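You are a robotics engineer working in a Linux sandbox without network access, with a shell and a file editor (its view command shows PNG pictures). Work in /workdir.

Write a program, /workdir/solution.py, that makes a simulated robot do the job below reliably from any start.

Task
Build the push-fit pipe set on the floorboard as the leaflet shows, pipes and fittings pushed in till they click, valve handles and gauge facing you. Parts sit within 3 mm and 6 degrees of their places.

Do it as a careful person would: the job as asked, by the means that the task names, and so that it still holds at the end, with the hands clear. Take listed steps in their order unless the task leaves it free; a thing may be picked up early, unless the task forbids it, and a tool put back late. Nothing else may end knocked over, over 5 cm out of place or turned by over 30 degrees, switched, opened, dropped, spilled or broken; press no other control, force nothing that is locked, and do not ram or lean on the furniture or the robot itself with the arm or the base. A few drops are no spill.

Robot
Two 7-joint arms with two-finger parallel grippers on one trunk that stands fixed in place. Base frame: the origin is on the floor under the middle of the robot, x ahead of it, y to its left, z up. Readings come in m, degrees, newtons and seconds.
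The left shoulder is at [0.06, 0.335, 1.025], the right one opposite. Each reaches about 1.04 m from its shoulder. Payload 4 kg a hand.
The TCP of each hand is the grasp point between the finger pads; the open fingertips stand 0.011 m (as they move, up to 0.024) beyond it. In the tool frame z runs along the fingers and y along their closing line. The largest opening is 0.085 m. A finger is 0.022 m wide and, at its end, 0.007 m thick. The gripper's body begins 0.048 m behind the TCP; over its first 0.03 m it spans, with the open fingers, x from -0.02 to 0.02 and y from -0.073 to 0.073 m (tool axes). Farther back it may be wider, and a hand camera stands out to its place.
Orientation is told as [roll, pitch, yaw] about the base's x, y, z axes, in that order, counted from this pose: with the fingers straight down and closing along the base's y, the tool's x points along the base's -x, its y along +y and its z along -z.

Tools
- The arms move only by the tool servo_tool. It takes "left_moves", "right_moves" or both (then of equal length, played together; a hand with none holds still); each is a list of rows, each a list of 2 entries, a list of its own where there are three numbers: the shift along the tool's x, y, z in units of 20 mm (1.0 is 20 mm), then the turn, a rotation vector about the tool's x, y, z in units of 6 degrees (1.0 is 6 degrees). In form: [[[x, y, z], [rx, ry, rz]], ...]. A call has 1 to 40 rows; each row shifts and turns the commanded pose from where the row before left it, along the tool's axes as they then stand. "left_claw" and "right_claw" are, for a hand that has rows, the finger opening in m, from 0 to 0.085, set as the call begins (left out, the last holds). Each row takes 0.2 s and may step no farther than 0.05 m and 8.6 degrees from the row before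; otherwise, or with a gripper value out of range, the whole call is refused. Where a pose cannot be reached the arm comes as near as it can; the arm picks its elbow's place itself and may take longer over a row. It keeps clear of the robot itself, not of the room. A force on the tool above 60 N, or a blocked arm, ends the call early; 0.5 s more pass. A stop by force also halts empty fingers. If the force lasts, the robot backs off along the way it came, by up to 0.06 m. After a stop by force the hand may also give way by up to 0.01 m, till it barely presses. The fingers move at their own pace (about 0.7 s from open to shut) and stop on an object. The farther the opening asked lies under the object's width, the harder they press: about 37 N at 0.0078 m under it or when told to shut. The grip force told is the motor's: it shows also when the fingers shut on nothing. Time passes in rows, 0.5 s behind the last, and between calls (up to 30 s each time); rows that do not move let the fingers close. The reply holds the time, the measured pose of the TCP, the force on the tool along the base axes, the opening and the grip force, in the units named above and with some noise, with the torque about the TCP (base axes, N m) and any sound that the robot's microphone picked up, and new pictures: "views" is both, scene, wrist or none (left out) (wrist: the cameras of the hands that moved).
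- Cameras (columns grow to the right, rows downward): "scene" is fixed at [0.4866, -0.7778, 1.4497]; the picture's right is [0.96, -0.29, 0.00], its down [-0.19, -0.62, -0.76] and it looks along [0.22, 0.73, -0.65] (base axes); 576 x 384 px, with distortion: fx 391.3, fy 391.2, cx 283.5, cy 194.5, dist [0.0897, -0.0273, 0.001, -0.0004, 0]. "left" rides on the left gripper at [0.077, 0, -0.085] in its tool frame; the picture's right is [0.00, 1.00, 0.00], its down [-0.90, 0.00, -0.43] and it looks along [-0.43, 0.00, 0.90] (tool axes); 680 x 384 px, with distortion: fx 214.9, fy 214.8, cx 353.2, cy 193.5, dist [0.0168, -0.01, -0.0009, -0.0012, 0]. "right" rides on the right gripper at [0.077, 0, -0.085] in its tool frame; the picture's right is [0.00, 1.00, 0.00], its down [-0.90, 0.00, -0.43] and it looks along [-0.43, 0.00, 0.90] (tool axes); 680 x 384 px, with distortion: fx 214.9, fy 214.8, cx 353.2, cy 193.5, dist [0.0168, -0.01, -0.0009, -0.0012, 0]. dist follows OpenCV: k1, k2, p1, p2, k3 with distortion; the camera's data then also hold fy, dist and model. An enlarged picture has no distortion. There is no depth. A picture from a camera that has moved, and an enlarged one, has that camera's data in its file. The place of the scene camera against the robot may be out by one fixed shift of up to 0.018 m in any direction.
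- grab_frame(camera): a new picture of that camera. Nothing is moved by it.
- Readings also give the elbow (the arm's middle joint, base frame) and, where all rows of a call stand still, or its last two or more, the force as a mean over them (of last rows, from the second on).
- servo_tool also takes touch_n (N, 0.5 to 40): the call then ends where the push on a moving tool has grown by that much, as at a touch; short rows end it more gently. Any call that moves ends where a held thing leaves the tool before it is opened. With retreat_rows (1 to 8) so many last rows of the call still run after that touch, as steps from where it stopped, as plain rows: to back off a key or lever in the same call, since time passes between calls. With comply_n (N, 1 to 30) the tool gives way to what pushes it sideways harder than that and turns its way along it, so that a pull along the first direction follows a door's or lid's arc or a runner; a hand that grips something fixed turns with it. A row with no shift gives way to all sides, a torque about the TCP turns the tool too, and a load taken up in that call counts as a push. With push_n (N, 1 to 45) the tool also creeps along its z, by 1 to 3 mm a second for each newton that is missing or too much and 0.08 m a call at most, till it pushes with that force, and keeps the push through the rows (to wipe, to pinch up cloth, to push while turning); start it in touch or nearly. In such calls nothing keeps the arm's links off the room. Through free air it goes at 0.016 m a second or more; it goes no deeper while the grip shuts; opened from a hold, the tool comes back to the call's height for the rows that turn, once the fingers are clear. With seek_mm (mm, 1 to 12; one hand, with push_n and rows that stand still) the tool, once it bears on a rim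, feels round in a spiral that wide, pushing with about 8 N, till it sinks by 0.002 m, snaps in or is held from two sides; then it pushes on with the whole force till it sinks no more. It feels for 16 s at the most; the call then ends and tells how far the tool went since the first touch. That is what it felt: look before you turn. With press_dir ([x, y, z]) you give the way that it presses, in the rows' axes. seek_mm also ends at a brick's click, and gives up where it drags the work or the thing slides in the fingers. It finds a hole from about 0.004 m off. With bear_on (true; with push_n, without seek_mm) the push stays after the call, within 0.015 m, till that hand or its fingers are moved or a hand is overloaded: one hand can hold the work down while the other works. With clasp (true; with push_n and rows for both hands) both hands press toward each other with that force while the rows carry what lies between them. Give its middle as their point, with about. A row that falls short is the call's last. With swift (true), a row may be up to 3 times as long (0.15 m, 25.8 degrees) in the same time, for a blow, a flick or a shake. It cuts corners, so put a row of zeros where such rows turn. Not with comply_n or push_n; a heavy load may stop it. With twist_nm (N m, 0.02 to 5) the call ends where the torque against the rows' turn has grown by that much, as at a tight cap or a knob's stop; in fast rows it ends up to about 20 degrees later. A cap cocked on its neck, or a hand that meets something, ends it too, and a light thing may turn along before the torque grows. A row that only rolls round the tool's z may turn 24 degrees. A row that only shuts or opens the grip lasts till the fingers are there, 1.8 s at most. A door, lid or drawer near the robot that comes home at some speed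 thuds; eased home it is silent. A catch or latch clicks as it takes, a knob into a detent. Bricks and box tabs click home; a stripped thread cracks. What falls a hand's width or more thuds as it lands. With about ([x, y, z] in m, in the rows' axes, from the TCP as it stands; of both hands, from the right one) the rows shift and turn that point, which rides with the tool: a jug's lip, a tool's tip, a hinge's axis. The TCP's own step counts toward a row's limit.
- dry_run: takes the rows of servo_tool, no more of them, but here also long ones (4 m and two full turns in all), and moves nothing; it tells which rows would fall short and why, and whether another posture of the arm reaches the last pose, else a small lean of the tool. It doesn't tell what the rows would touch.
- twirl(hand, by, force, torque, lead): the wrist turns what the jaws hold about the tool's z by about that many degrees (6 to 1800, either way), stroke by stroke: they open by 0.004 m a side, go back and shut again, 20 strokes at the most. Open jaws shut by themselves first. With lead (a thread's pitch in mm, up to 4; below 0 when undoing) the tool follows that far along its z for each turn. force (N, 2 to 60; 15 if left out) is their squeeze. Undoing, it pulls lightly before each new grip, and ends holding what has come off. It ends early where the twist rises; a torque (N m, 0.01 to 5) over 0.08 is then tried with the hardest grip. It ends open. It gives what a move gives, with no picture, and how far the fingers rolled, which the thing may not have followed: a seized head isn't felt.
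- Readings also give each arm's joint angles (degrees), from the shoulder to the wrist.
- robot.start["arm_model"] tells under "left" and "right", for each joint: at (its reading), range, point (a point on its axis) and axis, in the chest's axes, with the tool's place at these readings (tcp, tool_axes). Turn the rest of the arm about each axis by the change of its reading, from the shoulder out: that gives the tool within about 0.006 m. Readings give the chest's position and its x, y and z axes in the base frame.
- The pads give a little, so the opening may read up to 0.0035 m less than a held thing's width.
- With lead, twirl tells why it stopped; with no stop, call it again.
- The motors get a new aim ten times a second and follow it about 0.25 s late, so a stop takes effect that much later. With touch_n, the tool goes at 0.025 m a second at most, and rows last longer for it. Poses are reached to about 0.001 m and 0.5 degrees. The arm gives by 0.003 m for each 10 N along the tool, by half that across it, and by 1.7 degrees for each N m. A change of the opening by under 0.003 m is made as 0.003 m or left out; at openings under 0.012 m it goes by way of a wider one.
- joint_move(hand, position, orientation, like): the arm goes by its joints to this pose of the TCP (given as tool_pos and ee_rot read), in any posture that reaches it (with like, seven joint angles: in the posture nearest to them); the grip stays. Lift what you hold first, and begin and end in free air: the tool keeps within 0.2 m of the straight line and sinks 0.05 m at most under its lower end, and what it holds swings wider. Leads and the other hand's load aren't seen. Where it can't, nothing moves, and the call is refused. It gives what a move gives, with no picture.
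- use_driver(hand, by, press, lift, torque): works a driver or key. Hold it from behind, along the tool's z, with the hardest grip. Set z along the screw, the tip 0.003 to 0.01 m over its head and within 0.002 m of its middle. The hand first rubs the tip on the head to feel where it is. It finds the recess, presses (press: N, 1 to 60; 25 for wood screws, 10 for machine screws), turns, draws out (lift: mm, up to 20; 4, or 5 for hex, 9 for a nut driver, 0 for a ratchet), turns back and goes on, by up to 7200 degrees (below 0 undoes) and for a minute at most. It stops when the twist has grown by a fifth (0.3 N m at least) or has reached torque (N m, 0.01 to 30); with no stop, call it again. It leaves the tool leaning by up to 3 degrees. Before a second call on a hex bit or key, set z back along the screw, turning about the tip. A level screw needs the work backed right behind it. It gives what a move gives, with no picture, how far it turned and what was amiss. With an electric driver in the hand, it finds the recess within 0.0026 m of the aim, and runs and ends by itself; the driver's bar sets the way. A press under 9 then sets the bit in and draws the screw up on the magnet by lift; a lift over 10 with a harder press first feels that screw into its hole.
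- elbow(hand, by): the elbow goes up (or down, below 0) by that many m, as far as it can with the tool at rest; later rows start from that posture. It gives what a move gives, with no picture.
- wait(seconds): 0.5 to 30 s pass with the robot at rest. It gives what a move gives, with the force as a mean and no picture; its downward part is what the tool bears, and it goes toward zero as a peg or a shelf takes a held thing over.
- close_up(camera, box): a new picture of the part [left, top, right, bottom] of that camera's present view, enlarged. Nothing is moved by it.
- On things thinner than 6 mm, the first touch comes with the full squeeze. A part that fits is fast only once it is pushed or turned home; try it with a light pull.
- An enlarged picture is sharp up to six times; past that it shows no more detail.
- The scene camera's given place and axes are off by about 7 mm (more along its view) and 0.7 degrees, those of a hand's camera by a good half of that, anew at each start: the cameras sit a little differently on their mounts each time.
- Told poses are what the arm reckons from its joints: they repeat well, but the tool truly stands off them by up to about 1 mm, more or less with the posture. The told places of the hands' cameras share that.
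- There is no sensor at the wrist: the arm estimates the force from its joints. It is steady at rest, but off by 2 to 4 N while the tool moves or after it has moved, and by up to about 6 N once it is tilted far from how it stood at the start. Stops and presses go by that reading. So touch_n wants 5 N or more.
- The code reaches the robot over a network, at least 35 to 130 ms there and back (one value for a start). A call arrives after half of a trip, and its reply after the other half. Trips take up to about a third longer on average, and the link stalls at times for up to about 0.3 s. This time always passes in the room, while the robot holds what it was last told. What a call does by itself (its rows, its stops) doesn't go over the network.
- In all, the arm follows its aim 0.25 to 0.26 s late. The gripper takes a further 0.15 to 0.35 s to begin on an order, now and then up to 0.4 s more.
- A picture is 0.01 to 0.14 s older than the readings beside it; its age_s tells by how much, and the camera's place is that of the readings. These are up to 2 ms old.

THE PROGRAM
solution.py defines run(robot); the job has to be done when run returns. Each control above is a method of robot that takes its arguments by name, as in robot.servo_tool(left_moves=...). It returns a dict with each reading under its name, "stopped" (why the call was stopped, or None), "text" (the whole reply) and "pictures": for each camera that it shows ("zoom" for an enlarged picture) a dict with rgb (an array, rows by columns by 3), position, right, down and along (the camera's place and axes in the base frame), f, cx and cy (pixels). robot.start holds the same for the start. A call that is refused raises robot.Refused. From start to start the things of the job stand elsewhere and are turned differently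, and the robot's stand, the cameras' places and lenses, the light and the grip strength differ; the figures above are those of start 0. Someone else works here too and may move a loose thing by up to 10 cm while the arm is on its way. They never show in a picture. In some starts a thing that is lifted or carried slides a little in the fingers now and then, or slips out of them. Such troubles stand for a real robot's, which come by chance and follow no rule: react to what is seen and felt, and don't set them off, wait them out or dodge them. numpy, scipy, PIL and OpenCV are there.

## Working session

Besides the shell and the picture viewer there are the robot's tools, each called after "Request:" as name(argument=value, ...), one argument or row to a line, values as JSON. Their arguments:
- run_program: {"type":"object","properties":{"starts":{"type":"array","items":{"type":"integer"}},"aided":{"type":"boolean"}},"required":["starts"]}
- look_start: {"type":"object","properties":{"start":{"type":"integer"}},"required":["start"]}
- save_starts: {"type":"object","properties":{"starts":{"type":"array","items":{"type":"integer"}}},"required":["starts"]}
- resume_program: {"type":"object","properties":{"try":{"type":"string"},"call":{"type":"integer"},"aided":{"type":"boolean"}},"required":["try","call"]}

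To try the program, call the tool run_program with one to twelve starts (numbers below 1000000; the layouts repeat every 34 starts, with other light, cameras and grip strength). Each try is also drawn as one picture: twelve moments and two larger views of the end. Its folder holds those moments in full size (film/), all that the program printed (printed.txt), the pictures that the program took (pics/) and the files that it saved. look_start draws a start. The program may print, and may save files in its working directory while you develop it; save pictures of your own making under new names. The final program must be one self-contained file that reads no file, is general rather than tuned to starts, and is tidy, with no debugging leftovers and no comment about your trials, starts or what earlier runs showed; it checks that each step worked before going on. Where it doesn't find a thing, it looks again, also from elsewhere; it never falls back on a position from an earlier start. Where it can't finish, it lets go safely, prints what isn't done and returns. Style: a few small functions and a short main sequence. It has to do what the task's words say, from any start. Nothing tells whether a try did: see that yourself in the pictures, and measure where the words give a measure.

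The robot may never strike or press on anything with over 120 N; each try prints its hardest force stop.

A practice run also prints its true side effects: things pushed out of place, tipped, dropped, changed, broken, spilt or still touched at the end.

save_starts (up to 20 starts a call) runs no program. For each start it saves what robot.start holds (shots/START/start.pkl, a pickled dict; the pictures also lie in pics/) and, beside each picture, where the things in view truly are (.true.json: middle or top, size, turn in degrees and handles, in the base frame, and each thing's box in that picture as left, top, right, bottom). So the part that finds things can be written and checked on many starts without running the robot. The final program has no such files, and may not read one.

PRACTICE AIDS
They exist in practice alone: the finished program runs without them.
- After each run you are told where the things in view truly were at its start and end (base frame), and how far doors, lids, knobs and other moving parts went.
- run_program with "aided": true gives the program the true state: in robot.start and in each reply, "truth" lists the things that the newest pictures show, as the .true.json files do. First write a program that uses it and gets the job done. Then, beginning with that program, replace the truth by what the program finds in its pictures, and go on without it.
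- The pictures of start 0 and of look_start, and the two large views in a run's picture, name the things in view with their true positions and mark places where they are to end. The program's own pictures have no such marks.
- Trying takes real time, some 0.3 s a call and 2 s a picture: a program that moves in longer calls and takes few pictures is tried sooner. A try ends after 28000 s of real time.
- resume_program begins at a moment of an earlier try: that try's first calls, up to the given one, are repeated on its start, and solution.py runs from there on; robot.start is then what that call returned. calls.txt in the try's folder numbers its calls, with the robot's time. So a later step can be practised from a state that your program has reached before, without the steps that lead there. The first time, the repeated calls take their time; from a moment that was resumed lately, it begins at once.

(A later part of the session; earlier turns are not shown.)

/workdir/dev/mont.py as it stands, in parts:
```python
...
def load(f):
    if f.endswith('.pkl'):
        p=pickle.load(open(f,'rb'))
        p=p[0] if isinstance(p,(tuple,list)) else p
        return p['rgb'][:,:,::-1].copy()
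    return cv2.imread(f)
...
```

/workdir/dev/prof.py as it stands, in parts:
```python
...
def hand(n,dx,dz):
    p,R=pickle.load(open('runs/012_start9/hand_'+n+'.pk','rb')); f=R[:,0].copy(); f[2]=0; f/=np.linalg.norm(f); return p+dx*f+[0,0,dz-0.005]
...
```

View /workdir/pics/m.png

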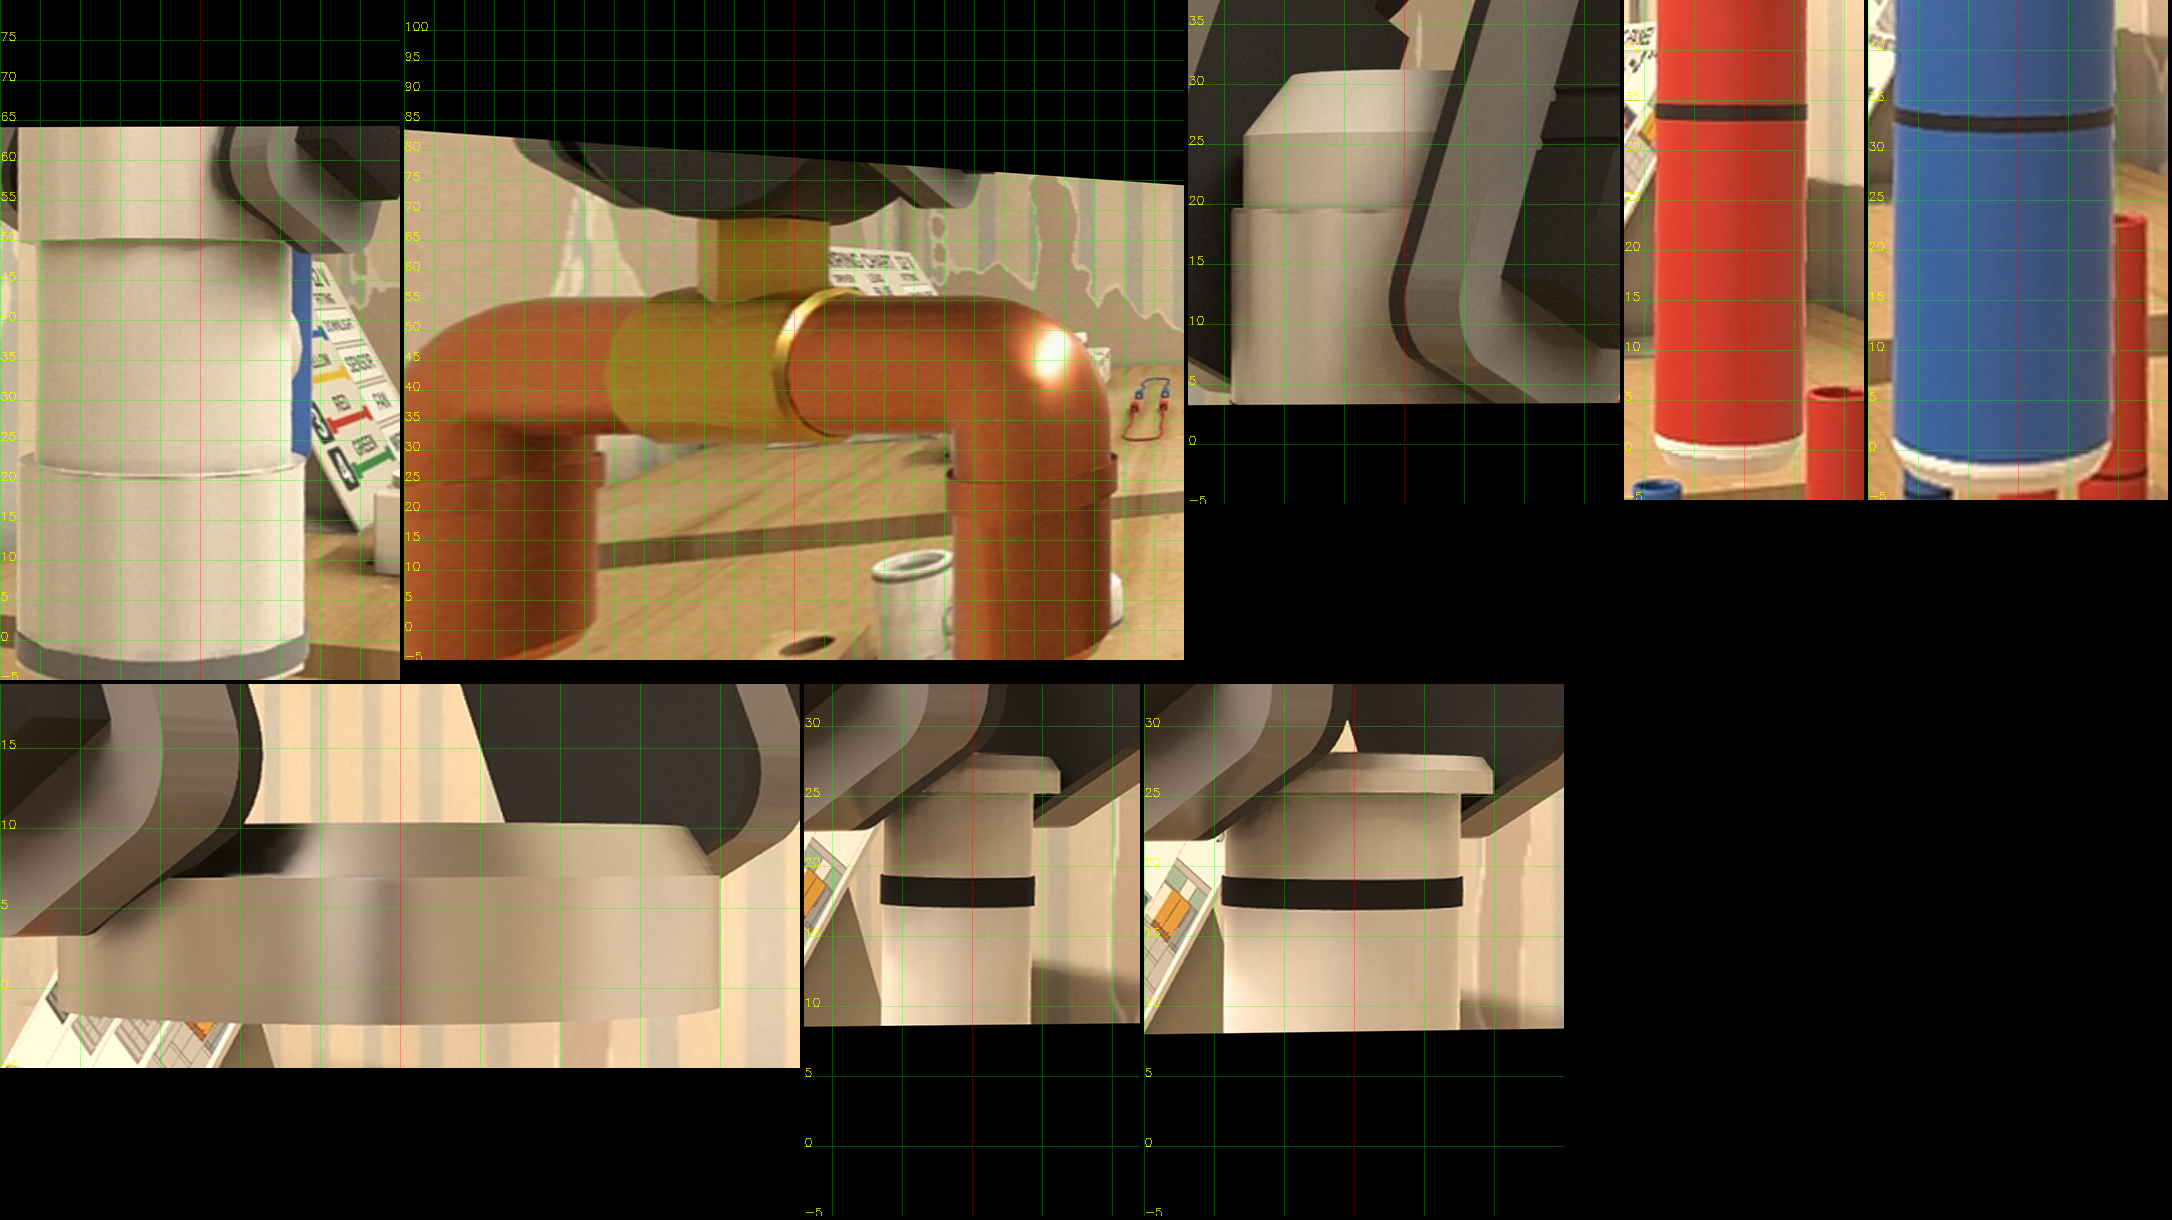

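```bash
mkdir -p /workdir/src; cd /workdir; cat > src/a_head.py <<'EOF'
"""Builds the push-fit pipe set on the floorboard, in the order of the leaflet.

Every thing is found by fitting the edges of a simple solid model to pictures from the hand
cameras. Lengths are in m and angles in degrees; the models' outlines are given in mm.
A pose is a 4 x 4 matrix. A part's frame has its origin at its foot and z up its axis.
"""
from functools import cached_property

import cv2
import numpy as np
from scipy.spatial.transform import Rotation

MM = 0.001
UP = np.array([0.0, 0.0, 1.0])
inv = np.linalg.inv
norm = np.linalg.norm


# ---------------------------------------------------------------- poses

def pose(at=(0, 0, 0), roll=0, pitch=0, yaw=0):
    T = np.eye(4)
    T[:3, :3] = Rotation.from_euler('xyz', [roll, pitch, yaw], degrees=True).as_matrix()
    T[:3, 3] = at
    return T


def apply(T, points):
    return np.asarray(points) @ T[:3, :3].T + T[:3, 3]


def shifted(T, by):
    return pose(by) @ T


def turned(T, rotvec):
    """The pose turned about its own origin by a rotation vector (radians, outer axes)."""
    T = T.copy()
    T[:3, :3] = Rotation.from_rotvec(rotvec).as_matrix() @ T[:3, :3]
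    return T


def turn_between(A, B):
    return Rotation.from_matrix(B[:3, :3] @ A[:3, :3].T).as_rotvec()


def heading(v):
    return np.degrees(np.arctan2(v[1], v[0]))


def tilt(T):
    return np.degrees(np.arccos(np.clip(T[2, 2], -1, 1)))


def wrap(angle):
    return (angle + 180) % 360 - 180


def unit(v):
    return v / np.maximum(norm(v, axis=-1, keepdims=True), 1e-12)

EOF
cat > src/b_models.py <<'EOF'

# ---------------------------------------------------------------- models

def stroke(a, b):
    """Points along a straight edge, each with the edge's direction."""
    a, b = np.asarray(a, float), np.asarray(b, float)
    n = max(1, round(norm(b - a) / (1.2 * MM)))
    points = a + (np.arange(n)[:, None] + 0.5) / n * (b - a)
    return np.hstack([points, np.tile(unit(b - a), (n, 1))])


def circle(radius, at):
    """Points round a level circle, each with the circle's direction."""
    a = np.linspace(0, 2 * np.pi, round(2 * np.pi * radius / (1.2 * MM)), endpoint=False)
    c, s, o = np.cos(a), np.sin(a), np.zeros_like(a)
    return np.c_[radius * np.c_[c, s, o] + at, -s, c, o]


class Lathe:
    """A turned solid: its (radius, height) outline, and the rims and flanks that show as edges."""
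    GRID = 0.1 * MM

    def __init__(self, outline, rims=(), flanks=(), at=np.eye(4)):
        self.at, self.flanks = at, np.reshape(flanks, (-1, 3)) * MM
        self.rims = [circle(r * MM, (0, 0, z * MM)) for r, z in rims]
        cells = np.round(np.array(outline) * MM / self.GRID).astype(np.int32) + [0, 1]
        solid = cv2.fillPoly(np.zeros(cells.max(0)[::-1] + 2, np.uint8), [cells], 1)
        self.solid = cv2.erode(solid, np.ones((9, 9), np.uint8)) > 0

    def edges(self, eye):
        found = list(self.rims)
        for r, low, high in self.flanks:
            spread = np.arccos(min(1, r / max(norm(eye[:2]), 1e-9)))
            for a in np.arctan2(eye[1], eye[0]) + np.array([-spread, spread]):
                x, y = r * np.cos(a), r * np.sin(a)
                found.append(stroke((x, y, low), (x, y, high)))
        return found

    def holds(self, P):
        row = np.clip(P[..., 2] / self.GRID + 1.5, 0, self.solid.shape[0] - 1)
        col = np.minimum(np.hypot(P[..., 0], P[..., 1]) / self.GRID + 0.5, self.solid.shape[1] - 1)
        return self.solid[row.astype(int), col.astype(int)]


class Block:
    """A box between two corners, and the straight edges of it that show."""

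    def __init__(self, low, high, lines=(), at=np.eye(4)):
        self.at, self.low, self.high = at, np.minimum(low, high) * MM, np.maximum(low, high) * MM
        self.lines = [stroke(*np.array(ends) * MM) for ends in lines]

    def edges(self, eye):
        return self.lines

    def holds(self, P):
        return ((P > self.low + 0.4 * MM) & (P < self.high - 0.4 * MM)).all(-1)


class Model:
    """Solids that make up one thing, and spots on it with the colours they must have."""

    def __init__(self, solids, spots=()):
        self.solids = solids
        self.spots = [(colour, np.array(points, float) * MM) for colour, points in spots]

    def holds(self, P):
        return np.any([s.holds(apply(inv(s.at), P)) for s in self.solids], axis=0)

    def hides(self, points, eye):
        steps = np.r_[1:40:1.2, 40:130:3][:, None, None] * MM
        return self.holds(points + steps * unit(eye - points)).any(0)

    def edges(self, eye):
        """Points and directions of the edges that are seen from this place."""
        points, ways = [], []
        for solid in self.solids:
            for edge in solid.edges(apply(inv(solid.at), eye)):
                points.append(apply(solid.at, edge[:, :3]))
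                ways.append(edge[:, 3:] @ solid.at[:3, :3].T)
        points, ways = np.vstack(points), np.vstack(ways)
        seen = ~self.hides(points, eye)
        return points[seen], ways[seen]


def fingertip(opening):
    """How far the fingertips stand beyond the TCP at this opening."""
    return np.sqrt(0.0575 ** 2 - (opening / 2 - 0.0057) ** 2) - 0.0333


def pad_edges(opening):
    """The edges of the finger pads that the hand's own camera sees, in the tool frame."""
    y, tip = opening / 2 / MM, fingertip(opening) / MM
    lines = [[(11, y + 1.5, tip - 35), (11, y + 1.5, tip - 6)],
             [(11, y + 6.5, tip - 35), (11, y + 6.5, tip - 14)],
             [(11, y + 2, tip - 37.5), (11, y + 4, tip - 37.5)],
             [(11, y + 4, tip - 37.5), (11, y + 6, tip - 37.5)],
             [(11, y + 2, tip - 3.45), (11, y + 4, tip - 3.45)],
             [(11, y + 4, tip - 3.45), (11, y + 6, tip - 3.45)],
             [(-11, y, tip - 35), (-11, y, tip - 6)],
             [(-6.5, y, tip), (6.5, y, tip)]]
    return Model([Block((0, 0, 0), (0, 0, 0), np.array(lines) * [1, s, 1]) for s in (-1, 1)])


def hand_model(opening):
    """Boxes that enclose the hand, in the tool frame."""
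    y, tip = opening / 2 / MM, fingertip(opening) / MM
    finger = [((-11, y, tip - 38), (11, y + 8, tip)),
              ((-8, y + 6, tip - 38), (8, y + 16, tip - 6)),
              ((-19, y + 1, tip - 58), (19, y + 15, tip - 38)),
              ((-14, y + 15, tip - 58), (14, y + 33, tip - 41)),
              ((-20, max(y / 2, 8), -68), (20, min(y + 46, 74), tip - 58))]
    body = [((-20, -71, -96), (20, 71, -64)), ((-40, -45, -300), (40, 45, -80))]
    return Model([Block(*np.array(box) * [1, s, 1]) for box in finger for s in (-1, 1)]
                 + [Block(*box) for box in body])

EOF
cat > src/d_vision.py <<'EOF'

# ---------------------------------------------------------------- seeing

class View:
    """An undistorted picture, the camera's pose, and the hand that is in its way."""
    WAYS = 8

    def __init__(self, picture, camera, hand=None, tool=None):
        self.camera, self.eye, self.hand, self.tool = camera, camera[:3, 3], hand, tool
        self.f, self.centre = picture['f'], np.array([picture['cx'], picture['cy']])
        self.size = np.array(picture['rgb'].shape[1::-1])
        red, green, blue = cv2.split(np.log(picture['rgb'].astype(np.float32) + 20))
        self.tones = cv2.GaussianBlur(
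            cv2.merge([(red + green + blue) / 3, red - green, green - blue]), (0, 0), 0.8)

    def project(self, points):
        q = apply(inv(self.camera), points)
        return q[..., :2] / np.maximum(q[..., 2:], 0.01) * self.f + self.centre

    def ground(self, pixels, z):
        """Where the rays through these pixels meet the height z."""
        flat = (np.asarray(pixels) - self.centre) / self.f
        rays = np.concatenate([flat, np.ones_like(flat[..., :1])], -1) @ self.camera[:3, :3].T
        return self.eye + rays * (z - self.eye[2]) / np.minimum(rays[..., 2:], -1e-3)

    def sees(self, points):
        pixels = self.project(points)
        seen = ((pixels > 3) & (pixels < self.size - 4)).all(-1)
        if self.hand is not None:
            to_tool = inv(self.tool)
            eye = apply(to_tool, self.eye)
            rays = unit(apply(to_tool, points) - eye)
            steps = np.arange(0.056, 0.135, 0.003)[:, None, None]
            short = steps[..., 0] < norm(points - self.eye, axis=-1) - MM
            seen &= ~(self.hand.holds(eye + steps * rays) & short).any(0)
        return seen

    @cached_property
    def slopes(self):
        gx, gy = (cv2.Sobel(self.tones, -1, i, 1 - i, scale=1 / 8) for i in (1, 0))
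        return cv2.merge([(gx * gx).sum(2), (gx * gy).sum(2), (gy * gy).sum(2)])

    @staticmethod
    def contrast(slopes, nx, ny):
        """Strength of the edge that has this normal, less what runs across it."""
        xx, xy, yy = np.moveaxis(slopes, -1, 0)
        along = np.maximum(xx * nx * nx + 2 * xy * nx * ny + yy * ny * ny, 0)
        return np.maximum(np.sqrt(along) - 1.5 * np.sqrt(np.maximum(xx + yy - along, 0)), 0)

    @cached_property
    def edge_maps(self):
        maps = []
        for a in np.arange(self.WAYS) * np.pi / self.WAYS:
            g = self.contrast(self.slopes, float(np.cos(a)), float(np.sin(a)))
            g = cv2.dilate(g * g / (g * g + 0.02 ** 2), np.ones((3, 3), np.uint8))
            maps.append(cv2.GaussianBlur(g, (0, 0), 1.0))
        return np.array(maps)

    def outline(self, model, T):
        """The model's edge points in sight at the pose T, and their directions, in its frame."""
        points, ways = model.edges(apply(inv(T), self.eye))
        seen = self.sees(apply(T, points))
        return points[seen], ways[seen]

    def trace(self, outline, T):
        """Pixels and normals of an outline."""
        points, ways = outline
        pixels = self.project(apply(T, points))
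        way = unit(self.project(apply(T, points + 0.1 * MM * ways)) - pixels)
        return pixels, way[:, ::-1] * [1, -1]

    def nearest_edges(self, pixels, normals, reach):
        """How far along each normal the likeliest edge lies, and how sure that edge is."""
        s = np.arange(-reach - 1.0, reach + 1.5)
        grid = (pixels[:, None] + s[:, None] * normals[:, None]).astype(np.float32)
        g = self.contrast(cv2.remap(self.slopes, grid, None, cv2.INTER_LINEAR),
                          normals[:, :1], normals[:, 1:])
        before, at, after = g[:, :-2], g[:, 1:-1], g[:, 2:]
        sure = (at > before) * (at >= after) * at ** 2 / (at ** 2 + 0.012 ** 2)
        offsets = s[1:-1] + (after - before) / np.maximum(4 * at - 2 * before - 2 * after, 1e-9)
        best = np.arange(len(g)), (sure * at ** 0.25 * np.exp(-(s[1:-1] / reach) ** 2)).argmax(1)
        return np.clip(offsets[best], -reach, reach), sure[best]


def slide(view, model, T, reach):
    """Shifts the pose across the picture to where the model's edges match best: score, pose."""
    pixels, normals = view.trace(view.outline(model, T), T)
    if len(pixels) < 12:
        return 0.0, T
    middle = view.project(T[:3, 3])
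    depth = apply(inv(view.camera), T[:3, 3])[2]
    r = int(np.clip(reach * view.f / max(depth, 0.01), 1, 150))
    kinds = np.round(np.arctan2(normals[:, 1], normals[:, 0]) / np.pi * view.WAYS).astype(int)
    votes = np.zeros((2 * r + 1, 2 * r + 1), np.float32)
    for (u, v), k in zip(np.round(pixels).astype(int), kinds % view.WAYS):
        patch = view.edge_maps[k, max(v - r, 0):v + r + 1, max(u - r, 0):u + r + 1]
        top, left = max(r - v, 0), max(r - u, 0)
        votes[top:top + patch.shape[0], left:left + patch.shape[1]] += patch
    _, best, _, where = cv2.minMaxLoc(votes)
    return best / len(pixels), shifted(T, view.camera[:3, :2] @ (np.array(where) - r) * depth / view.f)


def fit(views, model, T, give, reaches=(6, 4, 3, 2, 2), near=None):
    """Draws the pose onto the pictures' edges: share of the edges that match, pose.

    give tells how far the pose may well be from near (or from T) in each of its three shifts
    and three turns.
    """
    near = T if near is None else near
    stiff = np.r_[1 / np.array(give[:3]), 1 / np.radians(give[3:])] ** 2
    for reach in reaches:
        outlines = [(view, view.outline(model, T)) for view in views]
        outlines = [(view, outline) for view, outline in outlines if len(outline[0]) >= 12]
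        if not outlines:
            return 0.0, T
        for _ in range(3):
            rows, offsets, sure = [], [], []
            for view, outline in outlines:
                pixels, normals = view.trace(outline, T)
                offset, certainty = view.nearest_edges(pixels, normals, reach)
                points = apply(T, outline[0])
                q = apply(inv(view.camera), points)
                pull = np.c_[normals, -(normals * q[:, :2]).sum(1) / q[:, 2]] * view.f / q[:, 2:]
                pull = pull @ view.camera[:3, :3].T
                rows.append(np.c_[pull, np.cross(points - T[:3, 3], pull)])
                offsets.append(offset)
                sure.append(certainty)
            J, offsets, sure = np.vstack(rows), np.hstack(offsets), np.hstack(sure)
            w = sure / (1 + (3 * offsets / reach) ** 2) / reach ** 2
            off = np.r_[T[:3, 3] - near[:3, 3], turn_between(near, T)]
            step = np.linalg.solve(J.T * w @ J + np.diag(stiff), J.T * w @ offsets - stiff * off)
            T = turned(shifted(T, step[:3]), step[3:])
    return float(np.mean(sure * np.exp(-(offsets / 1.5) ** 4))), T


def best_of(tries):
    return max(tries, key=lambda found: found[0])


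NOMINAL_MOUNT = pose((0.077, 0, -0.085), roll=-25.45, yaw=90)


def camera_mount(pictures, opening):
    """The camera's true pose in the tool frame, from close-ups of the hand's open fingers."""
    pads = pad_edges(opening)
    views = [View(picture, NOMINAL_MOUNT) for picture in pictures]
    guesses = [slide(views[0], pads, pose(NOMINAL_MOUNT[:3, 2] * d), 0.014)
               for d in np.arange(-0.016, 0.017, 0.002)]
    give = (0.01, 0.01, 0.01, 0.6, 0.6, 0.6)
    T = fit(views[:1], pads, best_of(guesses)[1], give, (4, 3, 2))[1]
    score, T = fit(views[1:], pads, T, give, (4, 3, 2, 2, 2))
    return score, inv(T) @ NOMINAL_MOUNT

EOF
cat > dev/lib.py <<'EOF'
import glob,pickle,sys,time,json
for f in sorted(glob.glob('/workdir/src/*.py')): exec(compile(open(f).read(),f,'exec'))
np.set_printoptions(precision=3,suppress=True,linewidth=170)
def ld(f): return pickle.load(open(f,'rb'))
def TT(p,R): T=np.eye(4); T[:3,:3]=R; T[:3,3]=p; return T
def draw(pic,view,model,T,col=(0,255,0),im=None):
    im=pic['rgb'][:384,:680,::-1].copy() if im is None else im
    px,n=view.trace(view.outline(model,T),T)
    for u in px: cv2.circle(im,tuple(np.round(u*8).astype(int)),8,col,-1,cv2.LINE_AA,3)
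    return im
def sheet(ims,n,out='/workdir/pics/m.png',scale=1):
    H=max(i.shape[0] for i in ims);W=max(i.shape[1] for i in ims)
    ims=[np.pad(i,((0,H-i.shape[0]),(0,W-i.shape[1]),(0,0))) for i in ims]
    while len(ims)%n: ims.append(np.zeros_like(ims[0]))
    m=np.vstack([np.hstack(ims[i:i+n]) for i in range(0,len(ims),n)])
    cv2.imwrite(out,cv2.resize(m,None,fx=scale,fy=scale,interpolation=cv2.INTER_AREA) if scale!=1 else m)
def label(im,t): cv2.putText(im,t,(3,14),0,0.5,(0,0,0),3); cv2.putText(im,t,(3,14),0,0.5,(0,255,255),1); return im
def show(T): return 'at %s rpy %s'%(np.round(T[:3,3]*1000,2),np.round(Rotation.from_matrix(T[:3,:3]).as_euler('xyz',degrees=True),2))
EOF
cat > dev/t1.py <<'EOF'
exec(open('/workdir/dev/lib.py').read())
M={}
for st in (0,5,9):
    for side in ('left','right'):
        ps=[ld(f'runs/010_start{st}/{side}_{k}.pkl')[0] for k in ('full','f0','f1')]
        t=time.time(); s,m=camera_mount(ps,0.0852); M[st,side]=m
        print(st,side,round(s,2),show(inv(NOMINAL_MOUNT)@m),round(time.time()-t,2),ps[0]['f'])
pickle.dump(M,open('dev/mounts.pkl','wb'))
EOF
python3 dev/t1.py
```

```text
0 left 0.99 at [-2.87 -2.24 -7.9 ] rpy [-0.23 -0.58  0.02] 0.15 187.4
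0 right 1.0 at [ 1.49 -0.06 -3.82] rpy [ 0.13  0.22 -0.12] 0.13 187.4
5 left 0.99 at [-1.17 -0.64  6.17] rpy [-0.07  0.33  0.14] 0.13 187.4
5 right 0.96 at [-0.26 -5.34  2.28] rpy [ 0.04  0.09 -0.05] 0.12 187.4
9 left 0.97 at [-0.09 -2.79 -6.63] rpy [ 0.23  0.05 -0.1 ] 0.12 187.4
9 right 0.98 at [ 3.05 -1.69  5.65] rpy [-0.24  0.3  -0.5 ] 0.12 187.4
```

```bash
cd /workdir; ls . src dev runs; cat src/a_head.py src/b_models.py
```

```text
.:
dev
pics
runs
shots
solution.py
src
start0

dev:
ba1.pkl
ba1.py
base.py
e1.py
e2.py
e3.py
e4.py
e5.py
e6.py
fing1.py
lib.py
m1.py
mont.py
mounts.pkl
prof.py
t1.py

runs:
002_start1
003_start0
004_start0
005_start0
006_start0
007_start0
008_start0
008_start1
008_start3
008_start4
009_start0
010_start0
010_start5
010_start9
011_start9
012_start9

src:
a_head.py
b_models.py
d_vision.py
"""Builds the push-fit pipe set on the floorboard, in the order of the leaflet.

Every thing is found by fitting the edges of a simple solid model to pictures from the hand
cameras. Lengths are in m and angles in degrees; the models' outlines are given in mm.
A pose is a 4 x 4 matrix. A part's frame has its origin at its foot and z up its axis.
"""
from functools import cached_property

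import cv2
import numpy as np
from scipy.spatial.transform import Rotation

MM = 0.001
UP = np.array([0.0, 0.0, 1.0])
inv = np.linalg.inv
norm = np.linalg.norm


# ---------------------------------------------------------------- poses

def pose(at=(0, 0, 0), roll=0, pitch=0, yaw=0):
    T = np.eye(4)
    T[:3, :3] = Rotation.from_euler('xyz', [roll, pitch, yaw], degrees=True).as_matrix()
    T[:3, 3] = at
    return T


def apply(T, points):
    return np.asarray(points) @ T[:3, :3].T + T[:3, 3]


def shifted(T, by):
    return pose(by) @ T


def turned(T, rotvec):
    """The pose turned about its own origin by a rotation vector (radians, outer axes)."""
    T = T.copy()
    T[:3, :3] = Rotation.from_rotvec(rotvec).as_matrix() @ T[:3, :3]
    return T


def turn_between(A, B):
    return Rotation.from_matrix(B[:3, :3] @ A[:3, :3].T).as_rotvec()


def heading(v):
    return np.degrees(np.arctan2(v[1], v[0]))


def tilt(T):
    return np.degrees(np.arccos(np.clip(T[2, 2], -1, 1)))


def wrap(angle):
    return (angle + 180) % 360 - 180


def unit(v):
    return v / np.maximum(norm(v, axis=-1, keepdims=True), 1e-12)


# ---------------------------------------------------------------- models

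def stroke(a, b):
    """Points along a straight edge, each with the edge's direction."""
    a, b = np.asarray(a, float), np.asarray(b, float)
    n = max(1, round(norm(b - a) / (1.2 * MM)))
    points = a + (np.arange(n)[:, None] + 0.5) / n * (b - a)
    return np.hstack([points, np.tile(unit(b - a), (n, 1))])


def circle(radius, at):
    """Points round a level circle, each with the circle's direction."""
    a = np.linspace(0, 2 * np.pi, round(2 * np.pi * radius / (1.2 * MM)), endpoint=False)
    c, s, o = np.cos(a), np.sin(a), np.zeros_like(a)
    return np.c_[radius * np.c_[c, s, o] + at, -s, c, o]


class Lathe:
    """A turned solid: its (radius, height) outline, and the rims and flanks that show as edges."""
    GRID = 0.1 * MM

    def __init__(self, outline, rims=(), flanks=(), at=np.eye(4)):
        self.at, self.flanks = at, np.reshape(flanks, (-1, 3)) * MM
        self.rims = [circle(r * MM, (0, 0, z * MM)) for r, z in rims]
        cells = np.round(np.array(outline) * MM / self.GRID).astype(np.int32) + [0, 1]
        solid = cv2.fillPoly(np.zeros(cells.max(0)[::-1] + 2, np.uint8), [cells], 1)
        self.solid = cv2.erode(solid, np.ones((9, 9), np.uint8)) > 0

    def edges(self, eye):
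        found = list(self.rims)
        for r, low, high in self.flanks:
            spread = np.arccos(min(1, r / max(norm(eye[:2]), 1e-9)))
            for a in np.arctan2(eye[1], eye[0]) + np.array([-spread, spread]):
                x, y = r * np.cos(a), r * np.sin(a)
                found.append(stroke((x, y, low), (x, y, high)))
        return found

    def holds(self, P):
        row = np.clip(P[..., 2] / self.GRID + 1.5, 0, self.solid.shape[0] - 1)
        col = np.minimum(np.hypot(P[..., 0], P[..., 1]) / self.GRID + 0.5, self.solid.shape[1] - 1)
        return self.solid[row.astype(int), col.astype(int)]


class Block:
    """A box between two corners, and the straight edges of it that show."""

    def __init__(self, low, high, lines=(), at=np.eye(4)):
        self.at, self.low, self.high = at, np.minimum(low, high) * MM, np.maximum(low, high) * MM
        self.lines = [stroke(*np.array(ends) * MM) for ends in lines]

    def edges(self, eye):
        return self.lines

    def holds(self, P):
        return ((P > self.low + 0.4 * MM) & (P < self.high - 0.4 * MM)).all(-1)


class Model:
    """Solids that make up one thing, and spots on it with the colours they must have."""

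    def __init__(self, solids, spots=()):
        self.solids = solids
        self.spots = [(colour, np.array(points, float) * MM) for colour, points in spots]

    def holds(self, P):
        return np.any([s.holds(apply(inv(s.at), P)) for s in self.solids], axis=0)

    def hides(self, points, eye):
        steps = np.r_[1:40:1.2, 40:130:3][:, None, None] * MM
        return self.holds(points + steps * unit(eye - points)).any(0)

    def edges(self, eye):
        """Points and directions of the edges that are seen from this place."""
        points, ways = [], []
        for solid in self.solids:
            for edge in solid.edges(apply(inv(solid.at), eye)):
                points.append(apply(solid.at, edge[:, :3]))
                ways.append(edge[:, 3:] @ solid.at[:3, :3].T)
        points, ways = np.vstack(points), np.vstack(ways)
        seen = ~self.hides(points, eye)
        return points[seen], ways[seen]


def fingertip(opening):
    """How far the fingertips stand beyond the TCP at this opening."""
    return np.sqrt(0.0575 ** 2 - (opening / 2 - 0.0057) ** 2) - 0.0333


def pad_edges(opening):
    """The edges of the finger pads that the hand's own camera sees, in the tool frame."""
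    y, tip = opening / 2 / MM, fingertip(opening) / MM
    lines = [[(11, y + 1.5, tip - 35), (11, y + 1.5, tip - 6)],
             [(11, y + 6.5, tip - 35), (11, y + 6.5, tip - 14)],
             [(11, y + 2, tip - 37.5), (11, y + 4, tip - 37.5)],
             [(11, y + 4, tip - 37.5), (11, y + 6, tip - 37.5)],
             [(11, y + 2, tip - 3.45), (11, y + 4, tip - 3.45)],
             [(11, y + 4, tip - 3.45), (11, y + 6, tip - 3.45)],
             [(-11, y, tip - 35), (-11, y, tip - 6)],
             [(-6.5, y, tip), (6.5, y, tip)]]
    return Model([Block((0, 0, 0), (0, 0, 0), np.array(lines) * [1, s, 1]) for s in (-1, 1)])


def hand_model(opening):
    """Boxes that enclose the hand, in the tool frame."""
    y, tip = opening / 2 / MM, fingertip(opening) / MM
    finger = [((-11, y, tip - 38), (11, y + 8, tip)),
              ((-8, y + 6, tip - 38), (8, y + 16, tip - 6)),
              ((-19, y + 1, tip - 58), (19, y + 15, tip - 38)),
              ((-14, y + 15, tip - 58), (14, y + 33, tip - 41)),
              ((-20, max(y / 2, 8), -68), (20, min(y + 46, 74), tip - 58))]
    body = [((-20, -71, -96), (20, 71, -64)), ((-40, -45, -300), (40, 45, -80))]
    return Model([Block(*np.array(box) * [1, s, 1]) for box in finger for s in (-1, 1)]
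                 + [Block(*box) for box in body])
```

```bash
cd /workdir; cat src/d_vision.py; cat dev/lib.py; cat dev/base.py
```

```text
# ---------------------------------------------------------------- seeing

class View:
    """An undistorted picture, the camera's pose, and the hand that is in its way."""
    WAYS = 8

    def __init__(self, picture, camera, hand=None, tool=None):
        self.camera, self.eye, self.hand, self.tool = camera, camera[:3, 3], hand, tool
        self.f, self.centre = picture['f'], np.array([picture['cx'], picture['cy']])
        self.size = np.array(picture['rgb'].shape[1::-1])
        red, green, blue = cv2.split(np.log(picture['rgb'].astype(np.float32) + 20))
        self.tones = cv2.GaussianBlur(
            cv2.merge([(red + green + blue) / 3, red - green, green - blue]), (0, 0), 0.8)

    def project(self, points):
        q = apply(inv(self.camera), points)
        return q[..., :2] / np.maximum(q[..., 2:], 0.01) * self.f + self.centre

    def ground(self, pixels, z):
        """Where the rays through these pixels meet the height z."""
        flat = (np.asarray(pixels) - self.centre) / self.f
        rays = np.concatenate([flat, np.ones_like(flat[..., :1])], -1) @ self.camera[:3, :3].T
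        return self.eye + rays * (z - self.eye[2]) / np.minimum(rays[..., 2:], -1e-3)

    def sees(self, points):
        pixels = self.project(points)
        seen = ((pixels > 3) & (pixels < self.size - 4)).all(-1)
        if self.hand is not None:
            to_tool = inv(self.tool)
            eye = apply(to_tool, self.eye)
            rays = unit(apply(to_tool, points) - eye)
            steps = np.arange(0.056, 0.135, 0.003)[:, None, None]
            short = steps[..., 0] < norm(points - self.eye, axis=-1) - MM
            seen &= ~(self.hand.holds(eye + steps * rays) & short).any(0)
        return seen

    @cached_property
    def slopes(self):
        gx, gy = (cv2.Sobel(self.tones, -1, i, 1 - i, scale=1 / 8) for i in (1, 0))
        return cv2.merge([(gx * gx).sum(2), (gx * gy).sum(2), (gy * gy).sum(2)])

    @staticmethod
    def contrast(slopes, nx, ny):
        """Strength of the edge that has this normal, less what runs across it."""
        xx, xy, yy = np.moveaxis(slopes, -1, 0)
        along = np.maximum(xx * nx * nx + 2 * xy * nx * ny + yy * ny * ny, 0)
        return np.maximum(np.sqrt(along) - 1.5 * np.sqrt(np.maximum(xx + yy - along, 0)), 0)

    @cached_property
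    def edge_maps(self):
        maps = []
        for a in np.arange(self.WAYS) * np.pi / self.WAYS:
            g = self.contrast(self.slopes, float(np.cos(a)), float(np.sin(a)))
            g = cv2.dilate(g * g / (g * g + 0.02 ** 2), np.ones((3, 3), np.uint8))
            maps.append(cv2.GaussianBlur(g, (0, 0), 1.0))
        return np.array(maps)

    def outline(self, model, T):
        """The model's edge points in sight at the pose T, and their directions, in its frame."""
        points, ways = model.edges(apply(inv(T), self.eye))
        seen = self.sees(apply(T, points))
        return points[seen], ways[seen]

    def trace(self, outline, T):
        """Pixels and normals of an outline."""
        points, ways = outline
        pixels = self.project(apply(T, points))
        way = unit(self.project(apply(T, points + 0.1 * MM * ways)) - pixels)
        return pixels, way[:, ::-1] * [1, -1]

    def nearest_edges(self, pixels, normals, reach):
        """How far along each normal the likeliest edge lies, and how sure that edge is."""
        s = np.arange(-reach - 1.0, reach + 1.5)
        grid = (pixels[:, None] + s[:, None] * normals[:, None]).astype(np.float32)
        g = self.contrast(cv2.remap(self.slopes, grid, None, cv2.INTER_LINEAR),
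                          normals[:, :1], normals[:, 1:])
        before, at, after = g[:, :-2], g[:, 1:-1], g[:, 2:]
        sure = (at > before) * (at >= after) * at ** 2 / (at ** 2 + 0.012 ** 2)
        offsets = s[1:-1] + (after - before) / np.maximum(4 * at - 2 * before - 2 * after, 1e-9)
        best = np.arange(len(g)), (sure * at ** 0.25 * np.exp(-(s[1:-1] / reach) ** 2)).argmax(1)
        return np.clip(offsets[best], -reach, reach), sure[best]


def slide(view, model, T, reach):
    """Shifts the pose across the picture to where the model's edges match best: score, pose."""
    pixels, normals = view.trace(view.outline(model, T), T)
    if len(pixels) < 12:
        return 0.0, T
    middle = view.project(T[:3, 3])
    depth = apply(inv(view.camera), T[:3, 3])[2]
    r = int(np.clip(reach * view.f / max(depth, 0.01), 1, 150))
    kinds = np.round(np.arctan2(normals[:, 1], normals[:, 0]) / np.pi * view.WAYS).astype(int)
    votes = np.zeros((2 * r + 1, 2 * r + 1), np.float32)
    for (u, v), k in zip(np.round(pixels).astype(int), kinds % view.WAYS):
        patch = view.edge_maps[k, max(v - r, 0):v + r + 1, max(u - r, 0):u + r + 1]
        top, left = max(r - v, 0), max(r - u, 0)
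        votes[top:top + patch.shape[0], left:left + patch.shape[1]] += patch
    _, best, _, where = cv2.minMaxLoc(votes)
    return best / len(pixels), shifted(T, view.camera[:3, :2] @ (np.array(where) - r) * depth / view.f)


def fit(views, model, T, give, reaches=(6, 4, 3, 2, 2), near=None):
    """Draws the pose onto the pictures' edges: share of the edges that match, pose.

    give tells how far the pose may well be from near (or from T) in each of its three shifts
    and three turns.
    """
    near = T if near is None else near
    stiff = np.r_[1 / np.array(give[:3]), 1 / np.radians(give[3:])] ** 2
    for reach in reaches:
        outlines = [(view, view.outline(model, T)) for view in views]
        outlines = [(view, outline) for view, outline in outlines if len(outline[0]) >= 12]
        if not outlines:
            return 0.0, T
        for _ in range(3):
            rows, offsets, sure = [], [], []
            for view, outline in outlines:
                pixels, normals = view.trace(outline, T)
                offset, certainty = view.nearest_edges(pixels, normals, reach)
                points = apply(T, outline[0])
                q = apply(inv(view.camera), points)
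                pull = np.c_[normals, -(normals * q[:, :2]).sum(1) / q[:, 2]] * view.f / q[:, 2:]
                pull = pull @ view.camera[:3, :3].T
                rows.append(np.c_[pull, np.cross(points - T[:3, 3], pull)])
                offsets.append(offset)
                sure.append(certainty)
            J, offsets, sure = np.vstack(rows), np.hstack(offsets), np.hstack(sure)
            w = sure / (1 + (3 * offsets / reach) ** 2) / reach ** 2
            off = np.r_[T[:3, 3] - near[:3, 3], turn_between(near, T)]
            step = np.linalg.solve(J.T * w @ J + np.diag(stiff), J.T * w @ offsets - stiff * off)
            T = turned(shifted(T, step[:3]), step[3:])
    return float(np.mean(sure * np.exp(-(offsets / 1.5) ** 4))), T


def best_of(tries):
    return max(tries, key=lambda found: found[0])


NOMINAL_MOUNT = pose((0.077, 0, -0.085), roll=-25.45, yaw=90)


def camera_mount(pictures, opening):
    """The camera's true pose in the tool frame, from close-ups of the hand's open fingers."""
    pads = pad_edges(opening)
    views = [View(picture, NOMINAL_MOUNT) for picture in pictures]
    guesses = [slide(views[0], pads, pose(NOMINAL_MOUNT[:3, 2] * d), 0.014)
               for d in np.arange(-0.016, 0.017, 0.002)]
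    give = (0.01, 0.01, 0.01, 0.6, 0.6, 0.6)
    T = fit(views[:1], pads, best_of(guesses)[1], give, (4, 3, 2))[1]
    score, T = fit(views[1:], pads, T, give, (4, 3, 2, 2, 2))
    return score, inv(T) @ NOMINAL_MOUNT

import glob,pickle,sys,time,json
for f in sorted(glob.glob('/workdir/src/*.py')): exec(compile(open(f).read(),f,'exec'))
np.set_printoptions(precision=3,suppress=True,linewidth=170)
def ld(f): return pickle.load(open(f,'rb'))
def TT(p,R): T=np.eye(4); T[:3,:3]=R; T[:3,3]=p; return T
def draw(pic,view,model,T,col=(0,255,0),im=None):
    im=pic['rgb'][:384,:680,::-1].copy() if im is None else im
    px,n=view.trace(view.outline(model,T),T)
    for u in px: cv2.circle(im,tuple(np.round(u*8).astype(int)),8,col,-1,cv2.LINE_AA,3)
    return im
def sheet(ims,n,out='/workdir/pics/m.png',scale=1):
    H=max(i.shape[0] for i in ims);W=max(i.shape[1] for i in ims)
    ims=[np.pad(i,((0,H-i.shape[0]),(0,W-i.shape[1]),(0,0))) for i in ims]
    while len(ims)%n: ims.append(np.zeros_like(ims[0]))
    m=np.vstack([np.hstack(ims[i:i+n]) for i in range(0,len(ims),n)])
    cv2.imwrite(out,cv2.resize(m,None,fx=scale,fy=scale,interpolation=cv2.INTER_AREA) if scale!=1 else m)
def label(im,t): cv2.putText(im,t,(3,14),0,0.5,(0,0,0),3); cv2.putText(im,t,(3,14),0,0.5,(0,255,255),1); return im
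def show(T): return 'at %s rpy %s'%(np.round(T[:3,3]*1000,2),np.round(Rotation.from_matrix(T[:3,:3]).as_euler('xyz',degrees=True),2))
import numpy as np, cv2, pickle
from scipy.spatial.transform import Rotation as Ro
DOWN=np.diag([-1.,1,-1])
def rot(r,p,y): return Ro.from_euler('xyz',[r,p,y],degrees=True).as_matrix()@DOWN
class Arm:
    def __init__(s,robot,side):
        s.robot=robot; s.side=side; s.upd(robot.start)
    def upd(s,r):
        s.r=r
        s.p=np.array(r[s.side+'_tool_pos']); s.R=rot(*r[s.side+'_ee_rot'])
        s.f=np.array(r[s.side+'_ft_force']); s.w=r[s.side+'_grip_width']
        return r
    def rows(s,p,R,step=0.04,astep=8):
        d=np.array(p)-s.p; rv=Ro.from_matrix(s.R.T@R).as_rotvec()
        n=int(max(1,np.ceil(np.linalg.norm(d)/step),np.ceil(np.degrees(np.linalg.norm(rv))/astep)))
        out=[]
        for i in range(n):
            Ri=s.R@Ro.from_rotvec(rv*i/n).as_matrix()
            out.append([(Ri.T@d/n/0.02).tolist(),(np.degrees(rv)/n/6).tolist()])
        return out
    def servo(s,rows,claw=None,**k):
        k[s.side+'_moves']=rows
        if claw is not None: k[s.side+'_claw']=claw
        return s.upd(s.robot.servo_tool(**k))
    def go(s,p,R=None,claw=None,step=0.04,**k):
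        R=s.R if R is None else R
        return s.servo(s.rows(p,R,step),claw,**k)
    def still(s,n=1,claw=None,**k): return s.servo([[[0,0,0],[0,0,0]]]*n,claw,**k)
    def say(s,t=''):
        r=s.r
        print(t,r['clock'],s.p,r[s.side+'_ee_rot'],'F',s.f,'T',r[s.side+'_wrist_torque'],'w',s.w,r[s.side+'_finger_force'],r['stopped'],[l for l in r['text'].split('\n') if not l.startswith(('left_','right_','left joints','right joints','clock','chest'))])
    def snap(s,name):
        p=s.robot.grab_frame(camera=s.side)['pictures'][s.side]
        pickle.dump((p,s.p,s.R),open(name+'.pkl','wb')); s.pic=p
        return p
    def zoom(s,name,P,size):
        p=s.pic; d=np.array(P)-p['position']; z=d@p['along']
        u=p['cx']+p['f']*(d@p['right'])/z; v=p['cy']+p['f']*(d@p['down'])/z
        h=max(32,p['f']*size/z/2); w=h*680/384
        u=np.clip(u,w,680-w); v=np.clip(v,h,384-h)
        q=s.robot.close_up(camera=s.side,box=[int(u-w),int(v-h),int(u+w),int(v+h)])['pictures']['zoom']
        pickle.dump((q,s.p,s.R),open(name+'.pkl','wb'))
        return q
def lean(t,y=0): return rot(0,t,180+y)
def fine(A,p,R,n=4,v=False):
    p=np.array(p)
    for i in range(n):
        A.go(p,R)
        e=A.p-p; a=np.degrees(Ro.from_matrix(A.R@R.T).as_rotvec())
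        if v: print('   err',np.round(e*1000,1),np.round(a,1))
        if np.linalg.norm(e)<0.0004 and np.abs(a).max()<0.3: break
```

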